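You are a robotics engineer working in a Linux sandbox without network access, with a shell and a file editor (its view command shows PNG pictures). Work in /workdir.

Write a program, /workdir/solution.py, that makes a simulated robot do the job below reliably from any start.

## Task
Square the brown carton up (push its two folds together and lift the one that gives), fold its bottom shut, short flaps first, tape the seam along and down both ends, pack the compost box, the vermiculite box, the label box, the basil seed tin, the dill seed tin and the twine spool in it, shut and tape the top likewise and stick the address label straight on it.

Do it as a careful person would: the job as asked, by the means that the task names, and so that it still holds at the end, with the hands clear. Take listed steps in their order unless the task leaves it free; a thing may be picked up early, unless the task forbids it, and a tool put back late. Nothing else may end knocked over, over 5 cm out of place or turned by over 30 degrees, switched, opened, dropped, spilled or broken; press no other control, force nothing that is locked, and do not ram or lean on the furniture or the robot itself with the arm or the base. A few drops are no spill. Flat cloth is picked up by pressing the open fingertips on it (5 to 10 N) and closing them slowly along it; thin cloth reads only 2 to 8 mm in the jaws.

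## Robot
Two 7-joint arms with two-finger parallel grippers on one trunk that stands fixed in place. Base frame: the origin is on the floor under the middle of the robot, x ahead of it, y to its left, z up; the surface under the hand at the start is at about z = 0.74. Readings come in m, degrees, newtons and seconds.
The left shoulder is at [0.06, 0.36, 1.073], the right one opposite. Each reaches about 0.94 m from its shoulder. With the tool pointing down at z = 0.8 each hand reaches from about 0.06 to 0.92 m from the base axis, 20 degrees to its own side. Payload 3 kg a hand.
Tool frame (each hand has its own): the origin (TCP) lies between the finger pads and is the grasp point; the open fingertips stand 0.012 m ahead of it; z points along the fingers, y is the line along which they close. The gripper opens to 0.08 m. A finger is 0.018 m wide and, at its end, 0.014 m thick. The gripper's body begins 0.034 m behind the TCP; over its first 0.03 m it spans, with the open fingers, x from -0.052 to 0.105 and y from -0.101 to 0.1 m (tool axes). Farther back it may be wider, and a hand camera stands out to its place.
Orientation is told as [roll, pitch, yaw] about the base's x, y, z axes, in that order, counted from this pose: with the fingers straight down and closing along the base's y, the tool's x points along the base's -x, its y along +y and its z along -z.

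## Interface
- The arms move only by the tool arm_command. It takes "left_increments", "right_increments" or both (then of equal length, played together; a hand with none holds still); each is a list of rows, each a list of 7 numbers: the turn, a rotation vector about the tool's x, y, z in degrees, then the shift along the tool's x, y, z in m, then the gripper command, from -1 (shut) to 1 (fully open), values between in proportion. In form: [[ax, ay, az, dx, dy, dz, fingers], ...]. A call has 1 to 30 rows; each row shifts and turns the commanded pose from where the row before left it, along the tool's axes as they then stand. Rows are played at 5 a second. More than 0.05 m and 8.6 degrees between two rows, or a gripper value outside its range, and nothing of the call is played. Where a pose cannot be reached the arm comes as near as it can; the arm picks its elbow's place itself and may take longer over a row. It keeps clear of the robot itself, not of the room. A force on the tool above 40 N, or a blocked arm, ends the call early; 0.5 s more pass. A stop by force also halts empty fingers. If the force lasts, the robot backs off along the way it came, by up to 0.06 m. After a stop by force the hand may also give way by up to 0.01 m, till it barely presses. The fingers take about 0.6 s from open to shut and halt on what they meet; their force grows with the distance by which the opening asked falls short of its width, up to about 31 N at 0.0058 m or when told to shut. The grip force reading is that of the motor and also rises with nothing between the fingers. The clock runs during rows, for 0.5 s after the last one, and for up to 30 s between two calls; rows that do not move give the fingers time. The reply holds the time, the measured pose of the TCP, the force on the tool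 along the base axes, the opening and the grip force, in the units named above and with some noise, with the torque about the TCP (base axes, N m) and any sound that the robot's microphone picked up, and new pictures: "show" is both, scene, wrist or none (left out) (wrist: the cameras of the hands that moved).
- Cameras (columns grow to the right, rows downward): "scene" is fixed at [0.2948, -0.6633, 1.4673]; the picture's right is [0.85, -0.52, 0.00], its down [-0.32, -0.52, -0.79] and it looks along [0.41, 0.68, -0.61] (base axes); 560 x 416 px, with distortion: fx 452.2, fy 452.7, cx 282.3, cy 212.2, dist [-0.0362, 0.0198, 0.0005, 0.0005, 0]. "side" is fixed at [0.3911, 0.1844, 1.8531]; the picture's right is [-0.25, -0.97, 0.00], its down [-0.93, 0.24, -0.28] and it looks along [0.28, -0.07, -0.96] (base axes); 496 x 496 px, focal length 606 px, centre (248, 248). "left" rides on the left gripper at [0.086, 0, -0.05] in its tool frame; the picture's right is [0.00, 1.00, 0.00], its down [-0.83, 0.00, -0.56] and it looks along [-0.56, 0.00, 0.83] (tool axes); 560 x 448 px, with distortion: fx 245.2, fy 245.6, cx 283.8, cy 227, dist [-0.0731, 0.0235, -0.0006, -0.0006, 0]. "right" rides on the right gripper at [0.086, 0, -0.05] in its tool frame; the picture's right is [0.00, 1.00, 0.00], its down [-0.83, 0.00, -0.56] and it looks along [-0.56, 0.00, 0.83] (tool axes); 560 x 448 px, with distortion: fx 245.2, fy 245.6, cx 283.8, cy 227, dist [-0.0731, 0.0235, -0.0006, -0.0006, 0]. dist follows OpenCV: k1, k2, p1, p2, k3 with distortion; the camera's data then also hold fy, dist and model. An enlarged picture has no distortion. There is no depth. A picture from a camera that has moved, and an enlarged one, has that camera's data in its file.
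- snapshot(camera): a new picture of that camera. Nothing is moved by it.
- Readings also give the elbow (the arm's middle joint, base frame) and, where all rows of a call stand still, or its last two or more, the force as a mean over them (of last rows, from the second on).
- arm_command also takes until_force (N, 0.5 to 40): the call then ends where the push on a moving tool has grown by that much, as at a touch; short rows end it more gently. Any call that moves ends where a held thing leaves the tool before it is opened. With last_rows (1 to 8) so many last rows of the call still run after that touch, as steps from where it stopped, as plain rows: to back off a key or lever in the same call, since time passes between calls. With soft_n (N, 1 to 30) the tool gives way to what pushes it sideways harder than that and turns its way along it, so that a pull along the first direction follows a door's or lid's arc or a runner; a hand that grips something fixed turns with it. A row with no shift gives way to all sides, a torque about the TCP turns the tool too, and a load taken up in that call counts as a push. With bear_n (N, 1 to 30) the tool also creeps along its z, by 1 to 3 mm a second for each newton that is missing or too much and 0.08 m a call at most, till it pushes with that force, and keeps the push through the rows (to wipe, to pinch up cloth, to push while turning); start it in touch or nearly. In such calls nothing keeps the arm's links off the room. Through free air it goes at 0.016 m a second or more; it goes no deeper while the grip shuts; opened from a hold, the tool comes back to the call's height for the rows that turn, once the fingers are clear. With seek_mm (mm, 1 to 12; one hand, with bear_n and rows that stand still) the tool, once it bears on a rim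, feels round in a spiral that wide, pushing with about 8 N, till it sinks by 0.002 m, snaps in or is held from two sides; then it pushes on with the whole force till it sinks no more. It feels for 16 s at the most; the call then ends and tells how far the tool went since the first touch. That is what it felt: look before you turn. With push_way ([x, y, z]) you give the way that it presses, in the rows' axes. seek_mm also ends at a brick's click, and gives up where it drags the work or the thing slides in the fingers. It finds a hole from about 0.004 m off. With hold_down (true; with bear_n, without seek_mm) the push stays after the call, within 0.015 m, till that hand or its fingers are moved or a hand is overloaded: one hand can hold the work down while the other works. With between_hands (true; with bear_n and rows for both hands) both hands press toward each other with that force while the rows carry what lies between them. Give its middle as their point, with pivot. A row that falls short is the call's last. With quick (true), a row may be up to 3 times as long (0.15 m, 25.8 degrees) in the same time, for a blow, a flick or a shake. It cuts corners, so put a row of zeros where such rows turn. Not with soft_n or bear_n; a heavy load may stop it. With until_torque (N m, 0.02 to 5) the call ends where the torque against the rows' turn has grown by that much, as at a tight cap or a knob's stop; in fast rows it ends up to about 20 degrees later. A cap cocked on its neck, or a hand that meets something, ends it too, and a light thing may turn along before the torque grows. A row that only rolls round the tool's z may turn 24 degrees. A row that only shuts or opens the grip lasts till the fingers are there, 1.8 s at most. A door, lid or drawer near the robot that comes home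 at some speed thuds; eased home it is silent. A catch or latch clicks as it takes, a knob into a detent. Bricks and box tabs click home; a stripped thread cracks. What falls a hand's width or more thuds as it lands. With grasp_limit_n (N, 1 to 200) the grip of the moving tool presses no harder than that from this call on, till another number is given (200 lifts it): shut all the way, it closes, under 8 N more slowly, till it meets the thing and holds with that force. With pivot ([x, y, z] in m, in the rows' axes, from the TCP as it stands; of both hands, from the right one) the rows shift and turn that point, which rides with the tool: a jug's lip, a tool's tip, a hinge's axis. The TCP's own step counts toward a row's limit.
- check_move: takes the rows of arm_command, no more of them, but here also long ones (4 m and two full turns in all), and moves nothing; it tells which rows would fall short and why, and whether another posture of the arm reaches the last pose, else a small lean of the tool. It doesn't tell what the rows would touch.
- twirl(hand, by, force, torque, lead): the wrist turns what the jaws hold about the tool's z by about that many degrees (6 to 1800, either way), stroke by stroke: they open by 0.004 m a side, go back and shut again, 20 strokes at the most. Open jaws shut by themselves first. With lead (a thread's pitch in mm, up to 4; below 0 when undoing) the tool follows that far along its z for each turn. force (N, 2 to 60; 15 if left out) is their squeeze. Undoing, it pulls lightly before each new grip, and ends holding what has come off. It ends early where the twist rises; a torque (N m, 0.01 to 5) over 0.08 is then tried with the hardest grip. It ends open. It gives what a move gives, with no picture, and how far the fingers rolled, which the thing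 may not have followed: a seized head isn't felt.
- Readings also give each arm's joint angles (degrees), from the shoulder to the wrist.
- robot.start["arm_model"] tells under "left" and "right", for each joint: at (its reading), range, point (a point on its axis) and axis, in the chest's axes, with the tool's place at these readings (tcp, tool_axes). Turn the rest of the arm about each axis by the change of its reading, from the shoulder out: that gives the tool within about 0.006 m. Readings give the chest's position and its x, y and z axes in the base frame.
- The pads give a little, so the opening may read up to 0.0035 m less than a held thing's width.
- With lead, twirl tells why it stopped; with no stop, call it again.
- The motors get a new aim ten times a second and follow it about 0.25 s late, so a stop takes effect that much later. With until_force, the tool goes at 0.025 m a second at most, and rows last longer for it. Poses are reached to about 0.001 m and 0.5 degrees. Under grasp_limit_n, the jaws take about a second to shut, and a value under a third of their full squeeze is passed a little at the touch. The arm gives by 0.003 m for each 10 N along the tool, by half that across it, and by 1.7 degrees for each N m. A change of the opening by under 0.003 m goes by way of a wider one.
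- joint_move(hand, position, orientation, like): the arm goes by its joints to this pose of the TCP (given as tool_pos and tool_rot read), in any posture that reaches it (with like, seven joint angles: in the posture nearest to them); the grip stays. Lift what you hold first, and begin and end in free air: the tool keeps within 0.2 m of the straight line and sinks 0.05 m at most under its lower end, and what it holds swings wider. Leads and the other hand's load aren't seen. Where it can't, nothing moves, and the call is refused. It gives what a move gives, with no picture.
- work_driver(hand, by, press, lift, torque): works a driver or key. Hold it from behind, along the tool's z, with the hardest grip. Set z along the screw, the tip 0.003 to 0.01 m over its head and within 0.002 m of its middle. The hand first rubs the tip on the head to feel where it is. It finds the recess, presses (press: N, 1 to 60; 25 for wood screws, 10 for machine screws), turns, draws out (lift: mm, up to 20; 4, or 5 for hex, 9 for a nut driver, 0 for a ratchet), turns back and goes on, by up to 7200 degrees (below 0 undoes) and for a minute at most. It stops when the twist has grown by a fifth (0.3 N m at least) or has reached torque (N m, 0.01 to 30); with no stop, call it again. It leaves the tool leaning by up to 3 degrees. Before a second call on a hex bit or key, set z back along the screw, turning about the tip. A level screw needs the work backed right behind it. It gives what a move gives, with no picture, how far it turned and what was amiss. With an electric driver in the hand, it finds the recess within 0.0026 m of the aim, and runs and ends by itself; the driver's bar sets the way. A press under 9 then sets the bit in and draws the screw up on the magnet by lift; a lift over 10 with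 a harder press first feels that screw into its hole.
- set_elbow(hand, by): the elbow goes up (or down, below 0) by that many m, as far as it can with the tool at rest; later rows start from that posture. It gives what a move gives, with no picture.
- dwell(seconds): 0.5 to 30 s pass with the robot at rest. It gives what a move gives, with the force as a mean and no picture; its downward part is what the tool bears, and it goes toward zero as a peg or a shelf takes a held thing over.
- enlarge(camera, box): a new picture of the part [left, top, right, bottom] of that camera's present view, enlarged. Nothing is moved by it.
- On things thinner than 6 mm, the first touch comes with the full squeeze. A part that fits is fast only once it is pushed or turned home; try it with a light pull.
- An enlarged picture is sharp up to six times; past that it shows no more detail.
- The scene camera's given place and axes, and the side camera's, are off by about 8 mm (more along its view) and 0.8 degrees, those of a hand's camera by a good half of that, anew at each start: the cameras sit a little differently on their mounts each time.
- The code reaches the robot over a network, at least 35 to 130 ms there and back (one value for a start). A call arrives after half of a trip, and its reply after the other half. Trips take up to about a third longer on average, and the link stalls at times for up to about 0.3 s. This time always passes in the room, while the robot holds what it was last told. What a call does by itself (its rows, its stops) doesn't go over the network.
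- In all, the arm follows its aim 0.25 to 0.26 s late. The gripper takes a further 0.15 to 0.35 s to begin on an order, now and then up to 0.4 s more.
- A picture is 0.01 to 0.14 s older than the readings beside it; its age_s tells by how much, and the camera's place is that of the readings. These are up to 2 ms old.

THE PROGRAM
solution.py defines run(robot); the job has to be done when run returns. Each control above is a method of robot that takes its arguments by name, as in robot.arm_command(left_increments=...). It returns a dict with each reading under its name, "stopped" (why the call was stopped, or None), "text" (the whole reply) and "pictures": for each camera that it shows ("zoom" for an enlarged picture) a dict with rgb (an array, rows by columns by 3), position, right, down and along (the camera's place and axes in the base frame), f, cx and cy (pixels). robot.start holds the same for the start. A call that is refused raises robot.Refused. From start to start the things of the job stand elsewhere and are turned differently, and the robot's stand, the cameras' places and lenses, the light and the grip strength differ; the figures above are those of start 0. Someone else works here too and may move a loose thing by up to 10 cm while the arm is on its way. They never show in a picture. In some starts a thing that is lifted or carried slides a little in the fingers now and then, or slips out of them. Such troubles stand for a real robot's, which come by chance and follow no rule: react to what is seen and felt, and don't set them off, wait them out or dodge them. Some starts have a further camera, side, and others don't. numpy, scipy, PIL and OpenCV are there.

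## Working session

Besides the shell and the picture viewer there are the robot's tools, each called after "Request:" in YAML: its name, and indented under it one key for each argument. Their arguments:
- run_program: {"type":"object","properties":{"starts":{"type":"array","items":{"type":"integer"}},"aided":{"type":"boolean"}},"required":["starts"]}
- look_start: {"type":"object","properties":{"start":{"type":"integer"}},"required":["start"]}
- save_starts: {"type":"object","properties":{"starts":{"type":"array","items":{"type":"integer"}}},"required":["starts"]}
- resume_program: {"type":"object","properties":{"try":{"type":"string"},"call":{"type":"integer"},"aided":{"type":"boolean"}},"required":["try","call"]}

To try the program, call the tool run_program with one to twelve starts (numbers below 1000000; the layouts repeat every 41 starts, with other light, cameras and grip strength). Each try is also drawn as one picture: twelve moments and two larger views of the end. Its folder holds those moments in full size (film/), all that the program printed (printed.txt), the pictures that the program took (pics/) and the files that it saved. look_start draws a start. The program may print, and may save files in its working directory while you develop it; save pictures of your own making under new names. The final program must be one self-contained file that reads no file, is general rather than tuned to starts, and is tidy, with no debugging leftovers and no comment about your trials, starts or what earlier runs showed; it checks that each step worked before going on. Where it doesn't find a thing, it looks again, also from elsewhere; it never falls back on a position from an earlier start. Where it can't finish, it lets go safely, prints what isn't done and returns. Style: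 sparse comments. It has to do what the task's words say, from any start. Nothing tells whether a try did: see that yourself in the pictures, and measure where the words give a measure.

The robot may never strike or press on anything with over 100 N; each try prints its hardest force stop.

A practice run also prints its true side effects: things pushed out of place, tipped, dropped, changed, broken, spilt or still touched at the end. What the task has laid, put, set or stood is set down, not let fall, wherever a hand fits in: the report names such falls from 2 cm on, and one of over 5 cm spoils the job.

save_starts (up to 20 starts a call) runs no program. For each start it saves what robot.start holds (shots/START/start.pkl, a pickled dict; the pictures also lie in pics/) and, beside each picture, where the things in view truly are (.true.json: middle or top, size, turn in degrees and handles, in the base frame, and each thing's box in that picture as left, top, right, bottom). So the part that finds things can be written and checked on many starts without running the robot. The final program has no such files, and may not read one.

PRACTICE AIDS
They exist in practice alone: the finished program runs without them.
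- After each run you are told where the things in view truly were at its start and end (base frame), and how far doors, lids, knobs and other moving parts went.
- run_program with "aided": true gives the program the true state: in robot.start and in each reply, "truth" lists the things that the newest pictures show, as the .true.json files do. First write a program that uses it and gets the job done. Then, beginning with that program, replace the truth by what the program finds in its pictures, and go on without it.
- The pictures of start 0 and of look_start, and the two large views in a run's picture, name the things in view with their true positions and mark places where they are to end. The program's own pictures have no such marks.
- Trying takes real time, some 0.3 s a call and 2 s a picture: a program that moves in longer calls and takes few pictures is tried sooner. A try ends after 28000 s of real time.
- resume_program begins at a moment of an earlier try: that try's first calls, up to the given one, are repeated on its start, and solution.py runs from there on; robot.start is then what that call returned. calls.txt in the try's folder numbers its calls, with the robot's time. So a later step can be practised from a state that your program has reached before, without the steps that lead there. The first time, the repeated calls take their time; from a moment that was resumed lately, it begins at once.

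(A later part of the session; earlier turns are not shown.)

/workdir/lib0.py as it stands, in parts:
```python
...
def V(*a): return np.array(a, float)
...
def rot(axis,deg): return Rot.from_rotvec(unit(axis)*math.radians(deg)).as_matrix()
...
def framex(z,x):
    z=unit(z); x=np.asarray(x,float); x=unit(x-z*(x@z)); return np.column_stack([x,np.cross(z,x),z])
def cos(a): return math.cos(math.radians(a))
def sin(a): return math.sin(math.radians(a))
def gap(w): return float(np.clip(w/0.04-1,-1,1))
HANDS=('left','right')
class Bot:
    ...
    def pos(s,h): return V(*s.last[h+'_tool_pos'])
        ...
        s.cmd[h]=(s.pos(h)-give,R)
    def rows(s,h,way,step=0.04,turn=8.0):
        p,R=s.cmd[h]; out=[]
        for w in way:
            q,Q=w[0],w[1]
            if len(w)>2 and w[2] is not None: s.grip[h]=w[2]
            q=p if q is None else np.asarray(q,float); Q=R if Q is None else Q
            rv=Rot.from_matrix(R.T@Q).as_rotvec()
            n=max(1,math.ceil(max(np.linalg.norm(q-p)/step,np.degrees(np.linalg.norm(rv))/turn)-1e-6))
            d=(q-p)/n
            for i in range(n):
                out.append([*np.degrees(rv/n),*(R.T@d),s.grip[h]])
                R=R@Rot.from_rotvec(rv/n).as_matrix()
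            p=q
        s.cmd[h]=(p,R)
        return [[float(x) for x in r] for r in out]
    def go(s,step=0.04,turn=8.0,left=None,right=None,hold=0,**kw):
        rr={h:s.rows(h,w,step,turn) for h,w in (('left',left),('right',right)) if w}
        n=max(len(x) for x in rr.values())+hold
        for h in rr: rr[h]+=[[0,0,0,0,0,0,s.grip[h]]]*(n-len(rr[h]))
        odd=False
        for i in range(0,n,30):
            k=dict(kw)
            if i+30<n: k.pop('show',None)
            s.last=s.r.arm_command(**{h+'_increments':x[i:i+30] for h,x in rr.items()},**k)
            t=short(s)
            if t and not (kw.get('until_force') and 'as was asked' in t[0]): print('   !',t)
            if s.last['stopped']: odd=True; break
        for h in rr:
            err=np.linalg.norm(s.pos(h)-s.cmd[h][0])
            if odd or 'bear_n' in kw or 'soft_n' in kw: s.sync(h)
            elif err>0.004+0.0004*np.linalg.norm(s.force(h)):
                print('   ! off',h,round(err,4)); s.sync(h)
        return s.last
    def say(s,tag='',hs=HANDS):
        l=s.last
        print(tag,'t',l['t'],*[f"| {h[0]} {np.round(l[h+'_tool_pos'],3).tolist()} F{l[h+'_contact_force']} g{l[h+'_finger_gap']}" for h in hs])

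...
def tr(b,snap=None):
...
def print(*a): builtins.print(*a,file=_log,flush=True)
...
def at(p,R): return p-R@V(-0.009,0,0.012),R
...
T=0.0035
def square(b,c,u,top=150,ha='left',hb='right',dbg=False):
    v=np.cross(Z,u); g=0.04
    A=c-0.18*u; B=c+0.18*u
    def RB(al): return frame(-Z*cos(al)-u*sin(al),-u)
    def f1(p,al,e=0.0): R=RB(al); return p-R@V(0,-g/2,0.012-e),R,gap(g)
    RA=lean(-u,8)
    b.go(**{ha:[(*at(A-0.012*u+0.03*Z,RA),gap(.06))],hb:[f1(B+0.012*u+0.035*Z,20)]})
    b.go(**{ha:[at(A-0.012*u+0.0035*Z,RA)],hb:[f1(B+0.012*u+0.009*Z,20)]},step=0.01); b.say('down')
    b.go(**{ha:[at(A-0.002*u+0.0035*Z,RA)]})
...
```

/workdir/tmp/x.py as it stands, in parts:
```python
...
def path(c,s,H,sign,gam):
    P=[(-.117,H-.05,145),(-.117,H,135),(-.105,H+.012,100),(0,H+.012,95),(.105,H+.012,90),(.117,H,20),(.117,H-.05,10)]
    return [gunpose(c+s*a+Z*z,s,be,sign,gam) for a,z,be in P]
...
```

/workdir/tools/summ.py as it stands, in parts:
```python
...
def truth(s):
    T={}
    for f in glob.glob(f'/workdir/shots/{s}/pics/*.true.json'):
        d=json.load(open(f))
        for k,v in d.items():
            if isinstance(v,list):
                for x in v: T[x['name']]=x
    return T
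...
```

```bash
cd /workdir && ls runs && cat tools/kin.py && cat tools/summ.py tools/mont.py tools/cam.py
```

```text
004_start1
005_start0
006_start0
007_start0
008_start0
009_start0
010_start0
011_start0
012_start0
013_start0
014_start0
015_start0
016_start0
import pickle,sys,numpy as np
sys.path.insert(0,'/workdir')
from lib0 import *
from builtins import print
M=pickle.load(open('/workdir/shots/0/start.pkl','rb'))['arm_model']
CH=V(0,0,1.073)
def rod(a,t):
    K=np.array([[0,-a[2],a[1]],[a[2],0,-a[0]],[-a[1],a[0],0]]); return np.eye(3)+np.sin(t)*K+(1-np.cos(t))*K@K
def fk(h,q):
    m=M[h]; R=np.eye(3); t=CH.copy(); P=[];A=[]
    for i in range(7):
        a=unit(m['axis'][i]); p=np.array(m['point'][i])
        P.append(R@p+t); A.append(R@a)
        Q=rod(a,np.radians(q[i]-m['at'][i])); t=t+R@(p-Q@p); R=R@Q
    return R@np.array(m['tcp'])+t, R@np.array(m['tool_axes']).T, np.array(P),np.array(A)
def ik(h,p,R,q0,it=60,null=0.05):
    q=np.array(q0,float); lo,hi=np.array(M[h]['range']).T; mid=(lo+hi)/2; half=(hi-lo)/2
    for k in range(it):
        pp,RR,P,A=fk(h,q)
        e=np.r_[p-pp,0.3*Rot.from_matrix(R@RR.T).as_rotvec()]
        J=np.vstack([np.cross(A,pp-P).T,0.3*A.T])
        Ji=J.T@np.linalg.inv(J@J.T+1e-5*np.eye(6))
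        x=(q-mid)/half
        g=-x**5*6-0.2*x*V(0,0,1,0,0.3,0,0)
        dq=Ji@e+(np.eye(7)-Ji@J)@g*null*(k<it-8)
        dq*=min(1,0.2/max(1e-9,abs(dq).max()))
        q=np.clip(q+np.degrees(dq),lo,hi)
    pp,RR,P,A=fk(h,q)
    return q,np.linalg.norm(p-pp)+0.3*np.linalg.norm(Rot.from_matrix(R@RR.T).as_rotvec())
def margin(h,q):
    lo,hi=np.array(M[h]['range']).T; return np.minimum(q-lo,hi-q).min()
def follow(h,poses,q0=None,n=6):
    q=np.array(M[h]['at'] if q0 is None else q0); p,R,_,_=fk(h,q); out=[]
    for pp,RR in poses:
        rv=Rot.from_matrix(RR@R.T).as_rotvec()
        for s in np.linspace(0,1,n+1)[1:]:
            q,e=ik(h,p+(pp-p)*s,Rot.from_rotvec(rv*s).as_matrix()@R,q,it=14 if s<1 else 40)
        p,R=pp,RR; out.append((q.copy(),e))
    return out
import json,pickle,glob,os,numpy as np
def truth(s):
    T={}
    for f in glob.glob(f'/workdir/shots/{s}/pics/*.true.json'):
        d=json.load(open(f))
        for k,v in d.items():
            if isinstance(v,list):
                for x in v: T[x['name']]=x
    return T
if __name__=='__main__':
  names=set()
  for s in range(41):
    if not os.path.exists(f'shots/{s}'): continue
    T=truth(s); names|=set(T)
    st=pickle.load(open(f'shots/{s}/start.pkl','rb'))
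    def g(n):
        x=T.get(n)
        if not x: return '-'
        c=x.get('centre',x.get('top'))
        return f"({c[0]:.2f},{c[1]:.2f},{c[2]:.3f}|{x.get('yaw',0):.0f})"
    print(s,'S' if 'side' in st['pictures'] else ' ','C',g('brown carton'),'bw',g('brown carton back wall'),'lab',g('address label'),'comp',g('compost box'),'lf',g('leaflet'),'gun',g('tape gun'), len(T))
  print(names)
import sys
from PIL import Image, ImageDraw
# mont.py out cols [scale] files...
out=sys.argv[1]; cols=int(sys.argv[2]); a=sys.argv[3:]
sc=1
try: sc=float(a[0]); a=a[1:]
except ValueError: pass
ims=[Image.open(f).convert('RGB') for f in a]
ims=[m.resize((int(m.width*sc),int(m.height*sc)),Image.LANCZOS) for m in ims]
W=max(m.width for m in ims);H=max(m.height for m in ims)
o=Image.new('RGB',(W*cols,H*((len(ims)+cols-1)//cols)))
for i,m in enumerate(ims):
    ImageDraw.Draw(m).text((2,2),a[i].split('/')[-1][:-4] if len(set(x.split('/')[1] for x in a))==1 else a[i].split('/')[1]+' '+a[i].split('/')[-1][:-4],fill=(255,0,255))
    o.paste(m,((i%cols)*W,(i//cols)*H))
o.save(out)
import json,sys,numpy as np,cv2
sys.path.insert(0,'/workdir')
from lib0 import *
def load(f):
    d=json.load(open(f[:-4]+'.json')); d={k:(np.array(v) if isinstance(v,list) else v) for k,v in d.items()}
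    d['rgb']=cv2.imread(f)[:,:,::-1].copy(); return d
from builtins import print
```

View /workdir/start0/pics/000_scene.png

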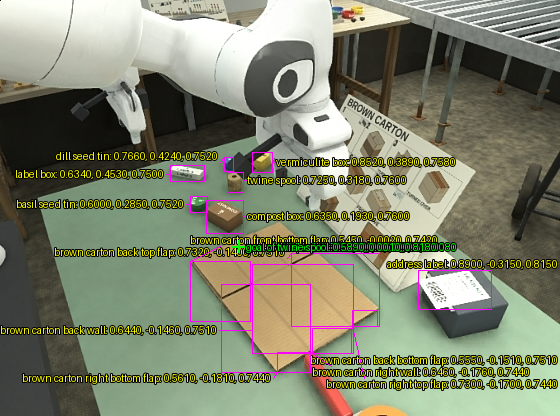

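```bash
cd /workdir && ls runs/016_start0 runs/016_start0/pics runs/016_start0/film; cat runs/016_start0/calls.txt | cut -c1-200; cat runs/016_start0/log.txt | cut -c1-260; nproc; free -g
```

```text
runs/016_start0:
calls.txt
film
film.png
log.txt
pics
printed.txt
solution.py

runs/016_start0/film:
00_18s.png
01_24s.png
02_24s.png
03_31s.png
04_38s.png
05_44s.png
06_44s.png
07_50s.png
08_57s.png
09_77s.png
10_77s.png
11_78s.png

runs/016_start0/pics:
017_zoom.json
017_zoom.png
025_side.json
025_side.png
028_side.json
028_side.png
030_side.json
030_side.png
033_side.json
033_side.png
037_side.json
037_side.png
039_side.json
039_side.png
041_side.json
041_side.png
044_side.json
044_side.png
048_side.json
048_side.png
051_side.json
051_side.png
1 3.0 s arm_command
2 4.4 s arm_command
3 5.9 s arm_command
4 7.3 s arm_command
5 8.5 s arm_command
6 11.6 s arm_command
7 12.8 s arm_command
8 12.9 s snapshot
9 15.2 s arm_command
10 16.5 s arm_command
11 18.2 s arm_command
12 18.3 s enlarge
13 19.4 s arm_command
14 22.4 s arm_command
15 23.6 s arm_command
16 24.4 s arm_command
17 26.1 s arm_command
18 28.2 s arm_command
19 28.3 s snapshot
20 31.4 s arm_command
21 31.5 s snapshot
22 34.3 s arm_command
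23 34.5 s snapshot
24 38.3 s arm_command
25 38.4 s snapshot
26 40.6 s arm_command
27 43.9 s arm_command
28 44.0 s snapshot
29 46.2 s arm_command
30 46.3 s snapshot
31 47.3 s arm_command
32 47.5 s snapshot
33 50.1 s arm_command
34 50.2 s snapshot
35 54.1 s arm_command
36 56.7 s dwell
37 56.8 s snapshot
38 77.5 s dwell
39 77.6 s snapshot
down t 23.6 | l [0.426, 0.206, 0.755] F[1.1, -0.2, 0.6] g0.06 | r [0.426, -0.175, 0.768] F[-0.2, 0.2, -0.2] g0.0398
pushed t 26.1 | l [0.426, 0.196, 0.755] F[0.8, 0.2, -0.2] g0.06 | r [0.427, -0.159, 0.767] F[-0.8, -1.3, -0.8] g0.0398
len 0.3593754609843368 [0.42579753 0.18561749 0.74416936] [ 0.4266     -0.17375797  0.74925768]
th10 t 28.2 | l [0.425, 0.201, 0.754] F[-0.8, 13.0, 0.8] g0.06 | r [0.426, -0.15, 0.788] F[0.8, -12.5, 0.9] g0.0418
   truth C[0.426, 0.086, 0.742] yaw-90.0 tilt0 bw=170.0 lbf=0.0 ltf=-0.0 lw=10.0 rbf=0.0 rtf=0.0 rw=10.0
th40 t 31.4 | l [0.426, 0.2, 0.755] F[-0.4, 5.3, -2.2] g0.06 | r [0.426, -0.123, 0.856] F[0.1, -5.2, 1.9] g0.0407
   truth C[0.426, 0.083, 0.743] yaw-90.0 tilt1 bw=140.6 lbf=0.0 ltf=-0.0 lw=39.4 rbf=0.0 rtf=0.0 rw=39.4
th64 t 34.3 | l [0.426, 0.201, 0.757] F[-0.6, 2.7, -1.5] g0.06 | r [0.426, -0.074, 0.892] F[-0.4, -3.6, 3.4] g0.0405
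   truth C[0.426, 0.082, 0.745] yaw-90.0 tilt2 bbf=0.0 bw=115.3 lbf=0.0 ltf=-0.0 lw=64.7 rbf=0.0 rtf=0.0 rw=64.7
th92 t 38.3 | l [0.425, 0.219, 0.756] F[-0.4, 0.0, -0.5] g0.06 | r [0.426, -0.003, 0.908] F[-2.3, -2.0, 13.3] g0.04
   truth C[0.426, 0.084, 0.742] yaw-90.0 tilt0 bbf=0.0 btf=0.0 bw=90.3 lbf=0.0 ltf=-0.0 lw=89.7 rbf=0.0 rw=89.7
A away t 40.6 | l [0.424, 0.418, 0.906] F[0.1, 0.7, -0.5] g0.06 | r [0.425, -0.002, 0.908] F[-0.5, -0.9, 13.0] g0.04
th124 t 43.9 | l [0.424, 0.419, 0.906] F[0.2, 0.3, -0.7] g0.06 | r [0.425, 0.078, 0.886] F[-0.2, 3.0, 6.3] g0.0405
   truth C[0.426, 0.083, 0.742] yaw-90.0 tilt0 bbf=0.0 btf=0.0 bw=57.5 fbf=0.1 ftf=0.1 rbf=0.0 rtf=0.0 rw=122.5
   ! ['stopped in row 8 (right hand): the force on the tool passed its limit at 48 N (the readings are from after the stop); the commanded pose is now the measured one']
th150 t 46.2 | l [0.424, 0.419, 0.906] F[0.1, -0.7, 0.1] g0.06 | r [0.428, 0.115, 0.865] F[0.9, 0.9, 1.7] g0.0399
   truth C[0.428, 0.094, 0.742] yaw-90.0 tilt0 bbf=0.0 btf=0.0 bw=45.0 fbf=0.1 ftf=0.2 rbf=0.0 rtf=0.0 rw=135.0
   ! ['stopped in row 2 (right hand): the force on the tool passed its limit at 53 N (the readings are from after the stop); the commanded pose is now the measured one']
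th111 t 47.3 | l [0.424, 0.419, 0.906] F[0.0, 0.0, 0.1] g0.06 | r [0.429, 0.118, 0.865] F[-1.8, -3.0, 5.6] g0.0401
   truth C[0.429, 0.097, 0.742] yaw-90.0 tilt0 bbf=0.0 btf=0.0 bw=45.0 fbf=0.1 ftf=0.2 rbf=0.0 rtf=0.0 rw=135.0
th90 t 50.1 | l [0.424, 0.418, 0.906] F[0.0, 0.4, 0.0] g0.06 | r [0.427, -0.009, 0.906] F[1.7, 0.3, 6.8] g0.04
   truth C[0.427, 0.074, 0.742] yaw-89.0 tilt0 bbf=0.0 btf=0.0 bw=86.5 fbf=0.1 ftf=0.2 rbf=0.0 rtf=0.0 rw=93.5
   truth C[0.427, 0.074, 0.742] yaw-89.0 tilt0 bbf=0.0 btf=0.0 bw=96.0 fbf=0.1 lw=84.0 rbf=0.0 rtf=0.0 rw=84.0
   truth C[0.427, 0.074, 0.742] yaw-89.0 tilt0 bbf=0.0 btf=0.0 bw=96.0 fbf=0.1 lw=84.0 rbf=0.0 rtf=0.0 rw=84.0
2
               total        used        free      shared  buff/cache   available
Mem:               3           0           3           0           0           3
Swap:              0           0           0
```

View /workdir/runs/016_start0/film.png

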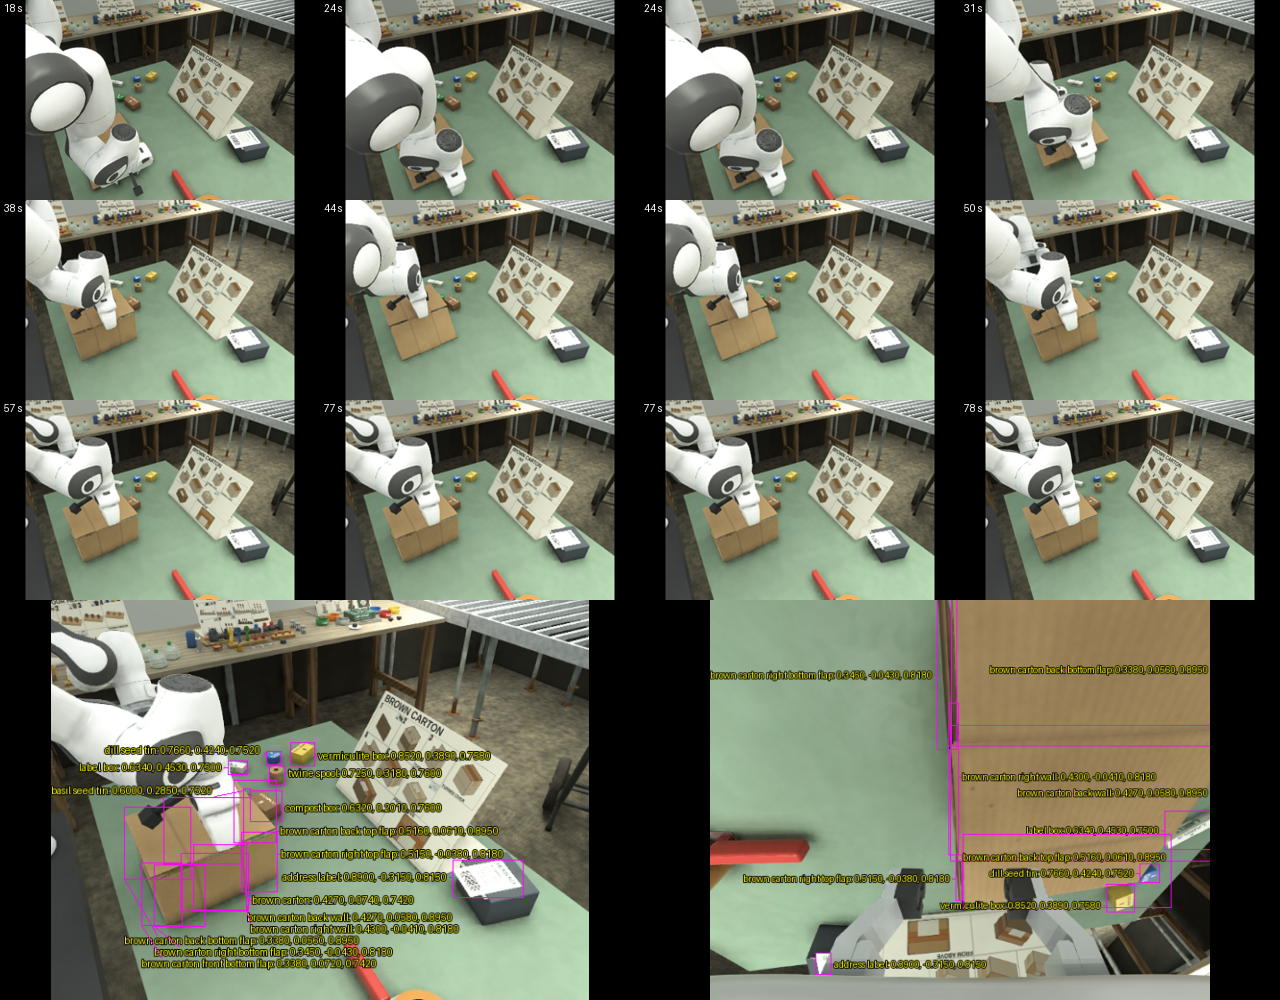

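```bash
cd /workdir && ls pics tmp | head -80; python3 -c "
import sys; sys.path.insert(0,'tools')
from summ import truth
T={}
for s in (0,):
    for k,v in truth(s).items(): print(v)
"
```

```text
pics:

tmp:
a.png
b.png
x.py
{'name': 'brown carton', 'centre': [0.634, 0.004, 0.742], 'size': [0.21, 0.101, 0.004], 'yaw': -86.0, 'tilt': 0, 'foot_top_z': [0.74, 0.743], 'box': [45, 214, 166, 266]}
{'name': 'compost box', 'centre': [0.635, 0.193, 0.76], 'size': [0.078, 0.052, 0.04], 'yaw': 109.0, 'tilt': 0, 'foot_top_z': [0.74, 0.78], 'box': [168, 226, 234, 279]}
{'name': 'brown carton inside', 'top': [0.589, 0.001, 0.818], 'size': [0.198, 0.138], 'yaw': -86.0}
{'name': 'vermiculite box', 'centre': [0.852, 0.389, 0.758], 'size': [0.07, 0.045, 0.036], 'yaw': -154.0, 'tilt': 0, 'foot_top_z': [0.74, 0.776], 'box': [302, 313, 336, 351]}
{'name': 'label box', 'centre': [0.634, 0.453, 0.75], 'size': [0.098, 0.028, 0.02], 'yaw': -50.0, 'tilt': 0, 'foot_top_z': [0.74, 0.76], 'box': [338, 223, 403, 271]}
{'name': 'basil seed tin', 'centre': [0.6, 0.285, 0.752], 'size': [0.045, 0.045, 0.025], 'yaw': -125.0, 'tilt': 0, 'foot_top_z': [0.74, 0.765], 'box': [245, 216, 277, 249]}
{'name': 'dill seed tin', 'centre': [0.766, 0.424, 0.752], 'size': [0.045, 0.045, 0.025], 'yaw': 13.0, 'tilt': 0, 'foot_top_z': [0.74, 0.765], 'box': [328, 291, 355, 317]}
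{'name': 'twine spool', 'centre': [0.725, 0.318, 0.76], 'size': [0.042, 0.042, 0.04], 'yaw': -132.0, 'tilt': 0, 'foot_top_z': [0.74, 0.78], 'box': [272, 276, 297, 309]}
{'name': 'address label', 'centre': [0.89, -0.315, 0.815], 'size': [0.076, 0.114, 0.0], 'yaw': -108.0, 'tilt': 0, 'foot_top_z': [0.814, 0.816], 'box': [-4, 366, 8, 381]}
{'name': 'brown carton back wall', 'centre': [0.644, -0.146, 0.751], 'moves': 'turns', 'axis': [-1.0, -0.06, 0.0], 'pivot': [0.65, -0.25, 0.749], 'now': 178.0, 'shut_open': [90.0, 0.0], 'box': [-3, 224, 84, 277]}
{'name': 'brown carton back bottom flap', 'centre': [0.555, -0.151, 0.751], 'handles': [[0.527, -0.187, 0.751]], 'moves': 'turns', 'axis': [0.06, -1.0, 0.0], 'pivot': [0.593, -0.149, 0.751], 'now': 0.0, 'shut_open': [90.0, 0.0], 'box': [-3, 178, 46, 228]}
{'name': 'brown carton right wall', 'centre': [0.646, -0.176, 0.744], 'moves': 'turns', 'axis': [-1.0, -0.06, 0.0], 'pivot': [0.641, -0.101, 0.743], 'now': 2.0, 'shut_open': [90.0, 0.0]}
{'name': 'brown carton right bottom flap', 'centre': [0.561, -0.181, 0.744], 'handles': [[0.53, -0.159, 0.744]], 'moves': 'turns', 'axis': [-0.06, 1.0, -0.03], 'pivot': [0.599, -0.179, 0.744], 'now': -0.0, 'shut_open': [90.0, 0.0]}
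{'name': 'brown carton back top flap', 'centre': [0.732, -0.14, 0.751], 'handles': [[0.762, -0.138, 0.751]], 'moves': 'turns', 'axis': [-0.06, 1.0, 0.0], 'pivot': [0.694, -0.142, 0.751], 'now': 0.0, 'shut_open': [90.0, 0.0], 'box': [-3, 272, 102, 306]}
{'name': 'brown carton right top flap', 'centre': [0.73, -0.17, 0.744], 'handles': [[0.76, -0.168, 0.744]], 'moves': 'turns', 'axis': [0.06, -1.0, 0.03], 'pivot': [0.692, -0.173, 0.744], 'now': -0.0, 'shut_open': [90.0, 0.0]}
{'name': 'brown carton front bottom flap', 'centre': [0.545, -0.002, 0.742], 'handles': [[0.513, 0.03, 0.742]], 'moves': 'turns', 'axis': [-0.06, 1.0, 0.0], 'pivot': [0.583, 0.001, 0.742], 'now': 0.0, 'shut_open': [90.0, 0.0], 'box': [-3, 166, 140, 222]}
```

```bash
cd /workdir && for d in runs/00[4-9]* runs/01[0-5]*; do echo $d $(ls $d/pics | grep png | tr '\n' ' '); done; ls shots/0/pics; cat runs/015_start0/solution.py | tail -40
```

```text
runs/004_start1 000_left.png 000_right.png 000_scene.png 000_side.png
runs/005_start0 000_left.png 000_right.png 000_scene.png 000_side.png 001_zoom.png 002_zoom.png 003_zoom.png 004_zoom.png 005_zoom.png 006_zoom.png 007_right.png 007_scene.png 008_right.png 009_right.png 010_right.png
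runs/006_start0 000_left.png 000_right.png 000_scene.png 000_side.png 001_right.png 002_zoom.png 003_right.png 004_zoom.png 005_right.png 007_zoom.png 008_right.png 009_zoom.png 010_right.png 011_zoom.png 012_right.png 014_zoom.png
runs/007_start0 000_left.png 000_right.png 000_scene.png 000_side.png 001_left.png 001_right.png 002_zoom.png 003_left.png 003_right.png 005_zoom.png 015_side.png 018_side.png 020_side.png 022_side.png
runs/008_start0 000_left.png 000_right.png 000_scene.png 000_side.png 010_side.png 015_zoom.png
runs/009_start0 016_zoom.png 023_side.png 025_side.png 028_side.png 030_side.png 032_side.png 035_side.png 037_side.png 039_side.png 042_side.png 044_side.png
runs/010_start0 017_zoom.png 023_side.png 025_side.png 027_side.png 029_side.png 032_side.png 034_side.png 036_side.png 038_side.png 041_side.png 043_side.png
runs/011_start0 017_zoom.png 023_side.png 025_side.png 028_side.png 030_side.png 033_side.png 035_side.png 037_side.png 040_side.png
runs/012_start0 017_zoom.png 027_side.png 031_side.png 034_side.png 038_side.png 042_side.png 045_side.png 049_side.png 053_side.png 056_side.png 060_side.png 064_side.png 067_side.png 071_side.png 075_side.png
runs/013_start0 000_left.png 000_right.png 000_scene.png 000_side.png 008_right.png 012_left.png 013_zoom.png 017_left.png 018_zoom.png 026_left.png 027_zoom.png
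runs/014_start0 017_zoom.png 032_left.png 033_zoom.png 042_left.png 043_zoom.png 044_side.png 045_zoom.png 047_left.png 048_zoom.png
runs/015_start0 017_zoom.png 025_side.png 028_side.png 030_side.png 033_side.png 036_side.png 039_side.png 041_side.png 044_side.png 046_side.png 050_side.png 053_side.png
000_left.json
000_left.png
000_left.true.json
000_right.json
000_right.png
000_right.true.json
000_scene.json
000_scene.png
000_scene.true.json
000_side.json
000_side.png
000_side.true.json
    def f1(p,al,e=0.0): R=RB(al); return p-R@V(0,-g/2,0.012-e),R,gap(g)
    RA=lean(-u,8)
    b.go(**{ha:[(*at(A-0.012*u+0.03*Z,RA),gap(.06))],hb:[f1(B+0.012*u+0.035*Z,20)]})
    b.go(**{ha:[at(A-0.012*u+0.0035*Z,RA)],hb:[f1(B+0.012*u+0.009*Z,20)]},step=0.01); b.say('down')
    b.go(**{ha:[at(A-0.002*u+0.0035*Z,RA)]})
    b.go(**{hb:[f1(B-0.012*u+0.009*Z,20)]},until_force=4); b.say('pushed')
    pa=b.pos(ha)+b.ori(ha)@V(-0.009,0,0.012); pb=b.pos(hb)+b.ori(hb)@V(0,-g/2,0.012)
    print('len',(pb-pa)@u,pa,pb)
    C=pa+0.2095*u; C[2]=0.7435
    def H(th): return C+0.1495*(cos(th)*u+sin(th)*Z)
    def pB(th):
        sq=np.interp(th,[2.3,3,5,10,20,40,75],[.004,.008,.011,.011,.008,.003,0])
        dz=np.interp(th,[0,60,72,100,120],[0,0,.003,.003,.0005])
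        al=np.interp(th,[10,55,68,95,110],[20,20,7,7,0])
        if th<=60:
            e=np.interp(th,[10,30],[0,0.003])
            return f1(H(th)+(T*sin(th)-sq)*u,al,e)
        R=RB(al)
        if th<68: return f1(H(th)+(T*sin(th)-sq)*u,al,0.003)
        return H(th)+(T-sq-g*cos(al))*u+(T-dz)*Z-R@V(0,g/2,0.012),R,gap(g)
    def pA(th):
        a=np.interp(th,[30,60],[8,28]); h=max(0.0035,0.018*sin(a)+0.0012)
        p=pa*V(1,1,0)+Z*(0.74+h)+u*np.interp(th,[0,30,60,75],[0,-0.001,0,-0.0015])
        return at(p,lean(-u,a))
    def move(seq,both=True):
        w={hb:[pB(t) for t in seq]}
        if both: w[ha]=[pA(t) for t in seq]
        b.go(**w,step=0.05,turn=8.5,hold=2); b.say(f'th{seq[-1]}')
        if dbg: tr(b,'side')
    move([2.3,3,5,7,10]); move(range(13,41,3)); move(range(43,65,3)); move([66,68,70,72,74,76])
    b.go(**{ha:[(b.cmd[ha][0]-0.02*u+0.003*Z,None),(b.cmd[ha][0]-0.2*u+0.15*Z,None)]}); b.say('A away')
    move(range(79,101,3),False); move(range(103,125,3),False); move(list(range(127,top,3))+[top],False)
    move(range(top-3,110,-3),False); move(range(108,88,-3),False)
    b.go(**{hb:[(b.cmd[hb][0]+0.01*Z+0.003*u,None),(b.cmd[hb][0]+0.06*Z+0.04*u,None)]},step=0.005)
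def run(robot):
    b=Bot(robot)
    b.go(left=[(b.pos('left')+0.01*Y+0.02*Z,None)],right=[(b.pos('right')-0.02*Y+0.04*Z,None)])
    square(b,V(0.426,0.003,0.74),-Y,dbg=True)
    robot.dwell(seconds=2); tr(b,'side')
    robot.dwell(seconds=20); tr(b,'side')
```

```bash
cd /workdir && python3 tools/mont.py tmp/a.png 3 0.8 runs/006_start0/pics/{002,004,007,009,011,014}_zoom.png && python3 tools/mont.py tmp/b.png 3 0.8 runs/014_start0/pics/{033,043,045,048}_zoom.png runs/013_start0/pics/{018,027}_zoom.png; tail -30 runs/014_start0/solution.py; cut -c1-220 runs/014_start0/log.txt
```

```text
def ft(b,h,tag=''):
    l=b.last; print(tag,'t',l['t'],np.round(b.pos(h),3).tolist(),'F',l[h+'_contact_force'],'T',l[h+'_ft_torque'],'gap',l[h+'_finger_gap'],l[h+'_gripper_force'],'q',np.round(l[h+'_joint angles']).astype(int).tolist())
def watch(b,cam,P,half):
    b.last2=b.r.snapshot(camera=cam); pic=b.last2['pictures'][cam]
    u,v=project(pic,P)[0]; H,W=pic['rgb'].shape[:2]
    u=min(max(u,half),W-half); v=min(max(v,half),H-half)
    return b.r.enlarge(camera=cam,box=[int(u-half),int(v-half),int(u+half),int(v+half)])
def run(robot):
    b=Bot(robot); h='right'
    b.go(left=[(b.pos('left')+0.01*Y+0.1*Z,None)],right=[(b.pos('right')-0.01*Y+0.1*Z,None)])
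    g1=V(0.087,0.996,0); P=V(0.576,-0.332,0.769)-0.053*g1
    R=framex(-Z,-g1)
    s=V(cos(170),sin(170),0); n=np.cross(s,Z); N=V(0.53,-0.13,0.765)
    b.go(right=[(P+0.15*Z,R,gap(.06))],left=[(V(0.426,0.10,0.80),lean(Y,20))]); b.say()
    b.go(left=[(V(0.426,0.10,0.75),None)],until_force=5)
    b.go(left=[(b.cmd['left'][0]-0.005*Z,None)])
    b.go(right=[(P,R)],step=0.03)
    b.go(right=[(P,R,-1)],hold=4)
    b.go(right=[(P+0.1*Z,R)],step=0.02)
    b.go(right=[(P+0.25*Z,R),gunpose(N+0.06*Z,s,100)],step=0.03,turn=6)
    b.go(right=[gunpose(N+0.015*Z,s,100)]); 
    b.go(right=[gunpose(N-0.02*Z,s,100)],until_force=4); ft(b,h,'touch')
    p=b.cmd[h][0]-0.004*Z
    b.go(right=[(p,None)],hold=4); ft(b,h,'press'); watch(b,'left',N+0.02*Z,80)
    for i in range(6):
        b.go(right=[(p+0.02*(i+1)*s,None)],step=0.01,hold=3); ft(b,h,'roll')
    t=watch(b,'left',N+0.06*s+0.02*Z,100)['truth']; print([x for x in t if 'tape' in x['name']])
    watch(b,'side',N+0.06*s,60)
    b.go(right=[(b.cmd[h][0]+0.04*Z+0.03*s,None)],step=0.01,hold=3); ft(b,h,'lift')
    t=watch(b,'left',N+0.1*s+0.02*Z,100)['truth']; print([x for x in t if 'tape' in x['name']])
 t 21.8 | l [0.425, 0.1, 0.8] F[-1.2, -0.5, -0.4] g0.06 | r [0.57, -0.385, 0.92] F[-0.6, 0.6, 0.8] g0.06
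touch t 38.1 [0.592, -0.142, 0.937] F [-0.1, -0.6, -3.6] T [-0.04, 0.15, 0.0] gap 0.022 30.9 q [-37, 34, 42, 127, 89, 66, -145]
press t 39.8 [0.593, -0.142, 0.935] F [0.8, -0.4, 3.2] T [0.06, 0.42, 0.01] gap 0.022 30.8 q [-37, 34, 42, 127, 89, 66, -145]
roll t 41.7 [0.574, -0.138, 0.936] F [0.5, 0.5, 3.1] T [0.11, 0.41, -0.02] gap 0.022 30.6 q [-38, 32, 43, 130, 90, 67, -147]
roll t 43.3 [0.554, -0.135, 0.936] F [1.0, -0.4, 5.0] T [0.11, 0.46, 0.0] gap 0.022 30.5 q [-39, 30, 44, 134, 92, 67, -148]
roll t 45.0 [0.535, -0.132, 0.936] F [1.0, -1.0, 5.1] T [0.2, 0.51, 0.01] gap 0.022 31.2 q [-40, 28, 45, 137, 94, 68, -150]
roll t 46.6 [0.515, -0.128, 0.936] F [0.7, 0.2, 5.8] T [0.16, 0.48, -0.03] gap 0.022 31.0 q [-41, 26, 46, 140, 95, 69, -152]
roll t 48.2 [0.496, -0.124, 0.935] F [0.6, 0.3, 7.0] T [0.2, 0.58, 0.01] gap 0.022 31.1 q [-41, 24, 47, 144, 97, 70, -153]
roll t 49.9 [0.476, -0.121, 0.935] F [0.2, -0.3, 8.4] T [0.24, 0.65, -0.01] gap 0.0218 31.2 q [-42, 22, 48, 147, 99, 71, -154]
[{'name': 'red tape gun', 'centre': [0.485, -0.122, 0.892], 'size': [0.307, 0.125, 0.058], 'yaw': 167.0, 'tilt': 91, 'foot_top_z': [0.729, 1.055], 'handles': [[0.487, -0.123, 0.987]]}]
lift t 52.6 [0.446, -0.116, 0.972] F [-0.3, -0.5, -4.0] T [-0.04, 0.02, 0.0] gap 0.022 30.8 q [-45, 7, 52, 154, 104, 79, -151]
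[{'name': 'red tape gun', 'centre': [0.456, -0.117, 0.93], 'size': [0.307, 0.125, 0.058], 'yaw': 169.0, 'tilt': 90, 'foot_top_z': [0.767, 1.092], 'handles': [[0.455, -0.117, 1.025]]}]
```

View /workdir/tmp/a.png

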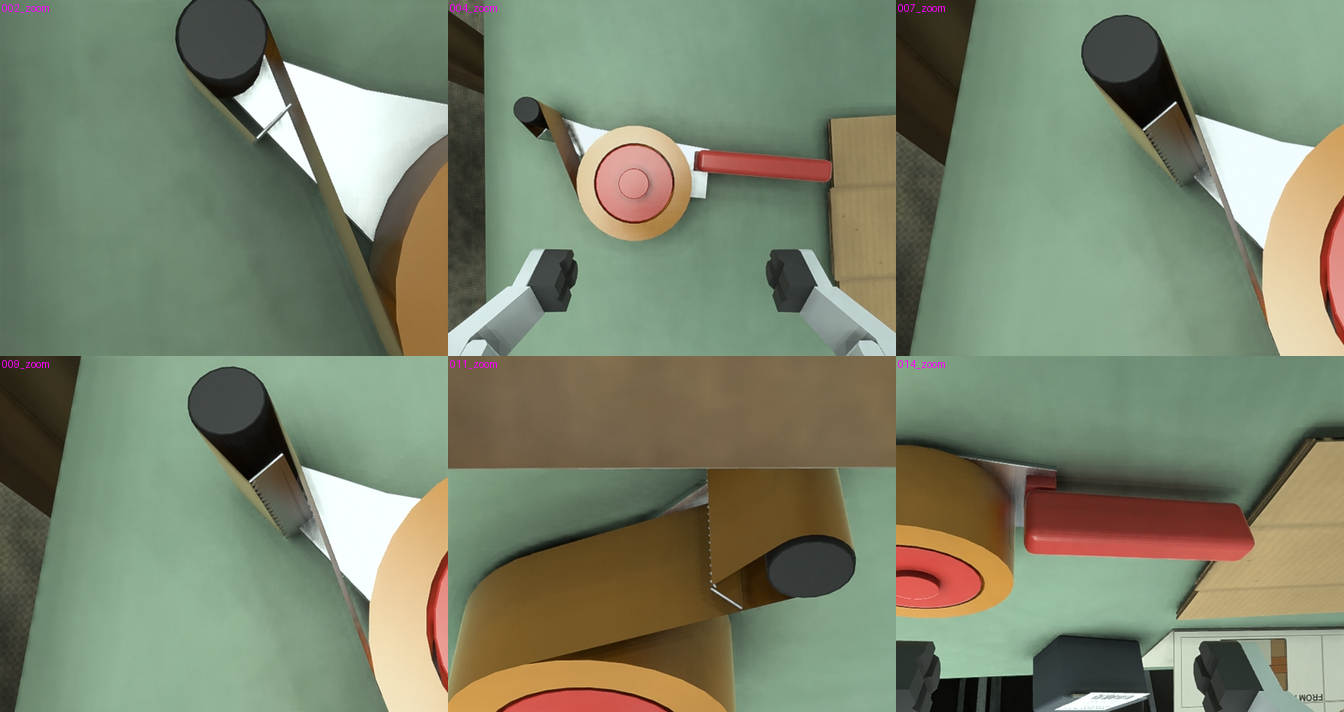

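View /workdir/tmp/b.png

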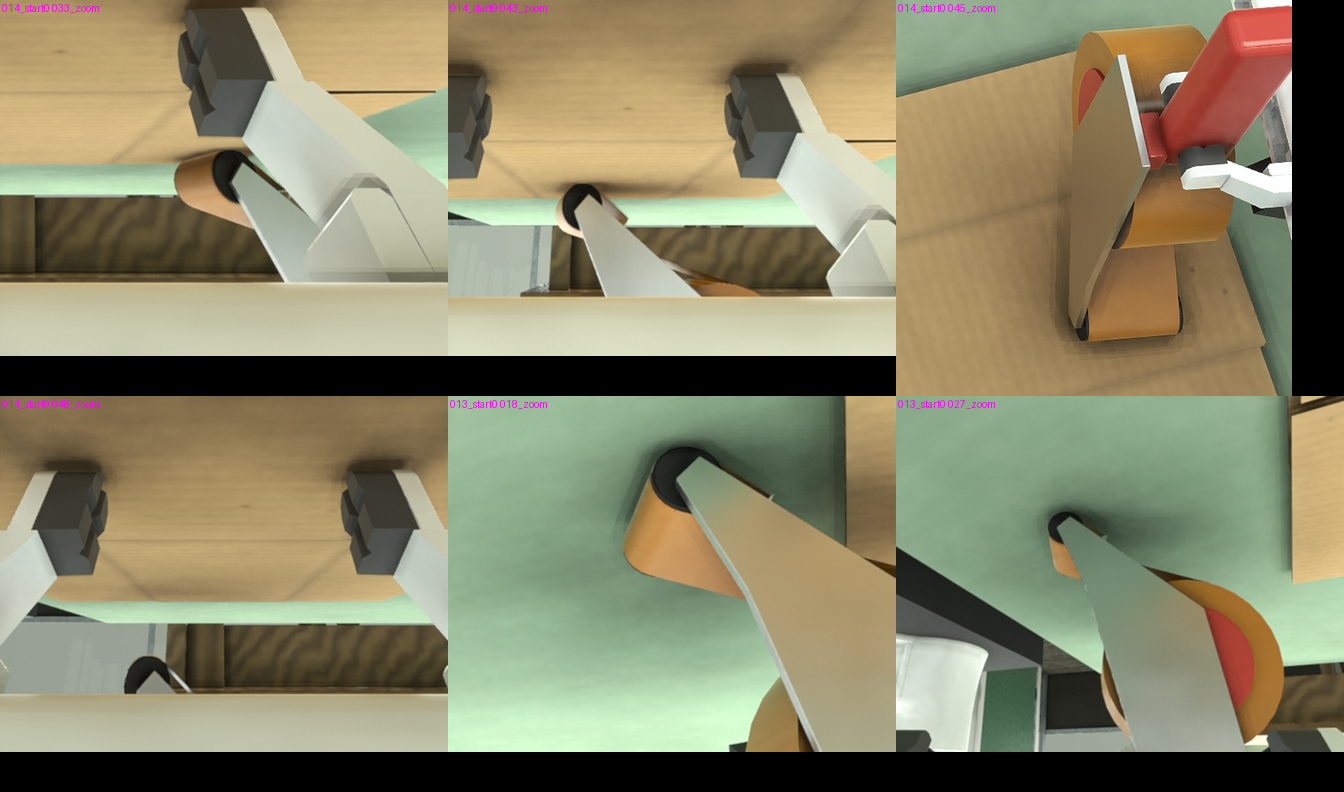

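```bash
cd /workdir && python3 - <<'E'
s=open('lib0.py').read()
old=s[s.index("    def rows(s,h,way"):s.index("        n=max(len(x) for x in rr.values())+hold")]
new='''    def count(s,h,w,step,turn):
        p,R=s.cmd[h]
        q=p if w[0] is None else np.asarray(w[0],float); Q=R if w[1] is None else w[1]
        a=np.degrees(Rot.from_matrix(R.T@Q).magnitude())
        return max(1,math.ceil(max(np.linalg.norm(q-p)/step,a/turn)-1e-6))
    def rows(s,h,w,n):
        p,R=s.cmd[h]; out=[]
        if len(w)>2 and w[2] is not None: s.grip[h]=w[2]
        q=p if w[0] is None else np.asarray(w[0],float); Q=R if w[1] is None else w[1]
        rv=Rot.from_matrix(R.T@Q).as_rotvec(); d=(q-p)/n
        for i in range(n):
            out.append([float(x) for x in (*np.degrees(rv/n),*(R.T@d),s.grip[h])])
            R=R@Rot.from_rotvec(rv/n).as_matrix()
        s.cmd[h]=(q,R)
        return out
    def go(s,step=0.04,turn=8.0,left=None,right=None,hold=0,**kw):
        ways={h:w for h,w in (('left',left),('right',right)) if w}
        rr={h:[] for h in ways}
        for i in range(max(len(w) for w in ways.values())):
            now={h:(w[i] if i<len(w) else (None,None)) for h,w in ways.items()}
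            n=max(s.count(h,w,step,turn) for h,w in now.items())
            for h,w in now.items(): rr[h]+=s.rows(h,w,n)
'''
s=s.replace(old,new).replace("def square(b,c,u,top=150","def square(b,c,u,top=133")
s+='''
HL,HW,HH,FL=0.1085,0.0785,0.0505,0.075
def ends(u): return {'left':-u,'right':u} if u[1]<0 else {'left':u,'right':-u}
def carry(b,O,Rc,ang,O2,yaw=0,off=V(0,0,0),a=42,g=0.05,mid=0.5,sq=0.0035,floor=None):
    u=Rc[:,0]; e=Rc.T@rot(u,-ang*mid)@Z
    sg={h:np.sign(o@u) for h,o in ends(u).items()}
    def pose(h,O,Rc,d,up=0):
        out=sg[h]*X
        R=Rc@framex(-e*sin(a)-out*cos(a),out)
        return (*at(O+Rc@(off+out*(HL+d))+up*Z,R),gap(g))
    b.go(**{h:[pose(h,O,Rc,0.04,0.12),pose(h,O,Rc,0.025)] for h in HANDS}); b.say('near')
    b.go(**{h:[pose(h,O,Rc,-sq)] for h in HANDS},step=0.006,hold=2); b.say('held')
    way={h:[] for h in HANDS}
    n=16
    for k in range(n+1):
        t=k/n; Rk=rot(Z,yaw*t)@rot(u,ang*t)@Rc
        low=abs(Rk[2,1])*(HH+FL if Rk[2,1]<0 or floor is None else floor)+abs(Rk[2,2])*HW
        Ok=O+(O2-O)*t; Ok[2]=0.74+low+0.015
        for h in HANDS: way[h].append(pose(h,Ok,Rk,-sq))
    b.go(**way,step=0.02); b.say('turned')
    b.go(**{h:[pose(h,O2,Rk,-sq)] for h in HANDS},step=0.005,hold=2); b.say('down')
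    b.go(**{h:[pose(h,O2,Rk,0.01)] for h in HANDS},step=0.005)
    b.go(**{h:[pose(h,O2,Rk,0.04),pose(h,O2,Rk,0.05,0.15)] for h in HANDS})
    return Rk
def front(T):
    c=T['brown carton']; return V(*c['centre']),V(cos(c['yaw']),sin(c['yaw']),0)
'''
open('lib0.py','w').write(s)
E
cat > exp.py <<'E'
def run(robot):
    b=Bot(robot)
    b.go(left=[(b.pos('left')+0.01*Y+0.02*Z,None)],right=[(b.pos('right')-0.02*Y+0.04*Z,None)])
    square(b,V(0.426,0.003,0.74),-Y)
    robot.dwell(seconds=2); T=tr(b,'side')
    f,u=front(T); O=f*V(1,1,0)+Z*(0.74+HW); Rc=np.column_stack([u,np.cross(Z,u),Z])
    b.go(right=[(b.pos('right')-0.12*Y+0.03*Z,None)])
    Rc=carry(b,O,Rc,-90,V(0.46,0.0,0.74+HH+FL),yaw=30)
    robot.dwell(seconds=2); T=tr(b,'side')
    for k,x in T.items():
        if 'carton' in k: print(k,x.get('centre'),x.get('pivot'),x.get('now'))
E
cat lib0.py exp.py > solution.py
```

```text
(no output)
```

Request:
resume_program:
  try: "runs/008_start0"
  call: 12
  aided: true

```text
start 0: the program ran to its end; ended at 80 s after 26 calls; force stops 2, the hardest at 48 N; side effects: none; picture: runs/017_start0/film.png
truly, at the start (base frame, m): brown carton middle [0.634, 0.004, 0.742], turned -86.0 degrees; compost box middle [0.635, 0.193, 0.76], turned 109.0 degrees; brown carton inside top [0.589, 0.001, 0.818], turned -86.0 degrees; vermiculite box middle [0.852, 0.389, 0.758], turned -154.0 degrees; label box middle [0.634, 0.453, 0.75], turned -50.0 degrees; basil seed tin middle [0.6, 0.285, 0.752], turned -125.0 degrees; dill seed tin middle [0.766, 0.424, 0.752], turned 13.0 degrees; twine spool middle [0.725, 0.318, 0.76], turned -132.0 degrees; address label middle [0.89, -0.315, 0.815], turned -108.0 degrees; brown carton back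 wall middle [0.644, -0.146, 0.751], turned to 178.0 degrees (shut 90.0, open 0.0); brown carton back bottom flap middle [0.555, -0.151, 0.751], turned to 0.0 degrees (shut 90.0, open 0.0); brown carton right wall middle [0.646, -0.176, 0.744], turned to 2.0 degrees (shut 90.0, open 0.0); brown carton right bottom flap middle [0.561, -0.181, 0.744], turned to -0.0 degrees (shut 90.0, open 0.0); brown carton back top flap middle [0.732, -0.14, 0.751], turned to 0.0 degrees (shut 90.0, open 0.0); brown carton right top flap middle [0.73, -0.17, 0.744], turned to -0.0 degrees (shut 90.0, open 0.0); brown carton front bottom flap middle [0.545, -0.002, 0.742], turned to 0.0 degrees (shut 90.0, open 0.0)
truly, at the end (base frame, m): brown carton middle [0.33, -0.019, 0.866], turned -52.0 degrees; compost box middle [0.632, 0.201, 0.76], turned 101.0 degrees; brown carton inside top [0.39, 0.029, 0.911], turned -52.0 degrees; vermiculite box middle [0.852, 0.389, 0.758], turned -154.0 degrees; label box middle [0.634, 0.453, 0.75], turned -50.0 degrees; basil seed tin middle [0.6, 0.285, 0.752], turned -125.0 degrees; dill seed tin middle [0.766, 0.424, 0.752], turned 13.0 degrees; twine spool middle [0.725, 0.318, 0.76], turned -132.0 degrees; address label middle [0.89, -0.315, 0.815], turned -108.0 degrees; brown carton right bottom flap middle [0.469, -0.116, 0.951], turned to 1.2 degrees (shut 90.0, open 0.0); brown carton left bottom flap middle [0.34, 0.051, 0.951], turned to 1.4 degrees (shut 90.0, open 0.0); brown carton back bottom flap middle [0.48, -0.046, 0.955], turned to -1.3 degrees (shut 90.0, open 0.0); brown carton right wall middle [0.469, -0.117, 0.866], turned to 39.9 degrees (shut 90.0, open 0.0); brown carton left wall middle [0.34, 0.051, 0.866],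 turned to 39.9 degrees (shut 90.0, open 0.0); brown carton front bottom flap middle [0.329, -0.019, 0.955], turned to -1.4 degrees (shut 90.0, open 0.0); brown carton back wall middle [0.48, -0.047, 0.866], turned to 140.1 degrees (shut 90.0, open 0.0)
truly, parts that move: brown carton back wall turns from 90 (shut) to 0 (open) degrees: 178 at the start, 46.4 to 178 on the way, 140.1 at the end; brown carton back bottom flap turns from 90 (shut) to 0 (open) degrees: 0 at the start, -1.4 to 0 on the way, -1.3 at the end; brown carton right wall turns from 90 (shut) to 0 (open) degrees: 2 at the start, 2 to 133.6 on the way, 39.9 at the end; brown carton right bottom flap turns from 90 (shut) to 0 (open) degrees: -0 at the start, -0 to 1.4 on the way, 1.2 at the end; brown carton back top flap turns from 90 (shut) to 0 (open) degrees: 0 at the start, 0 to 0 on the way, 0 at the end; brown carton right top flap turns from 90 (shut) to 0 (open) degrees: -0 at the start, -0 to 2 on the way, 1.3 at the end; brown carton front bottom flap turns from 90 (shut) to 0 (open) degrees: 0 at the start, -1.4 to 0.1 on the way, -1.4 at the end; brown carton left wall turns from 90 (shut) to 0 (open) degrees: 2 at the start, 2 to 90.5 on the way, 39.9 at the end
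```

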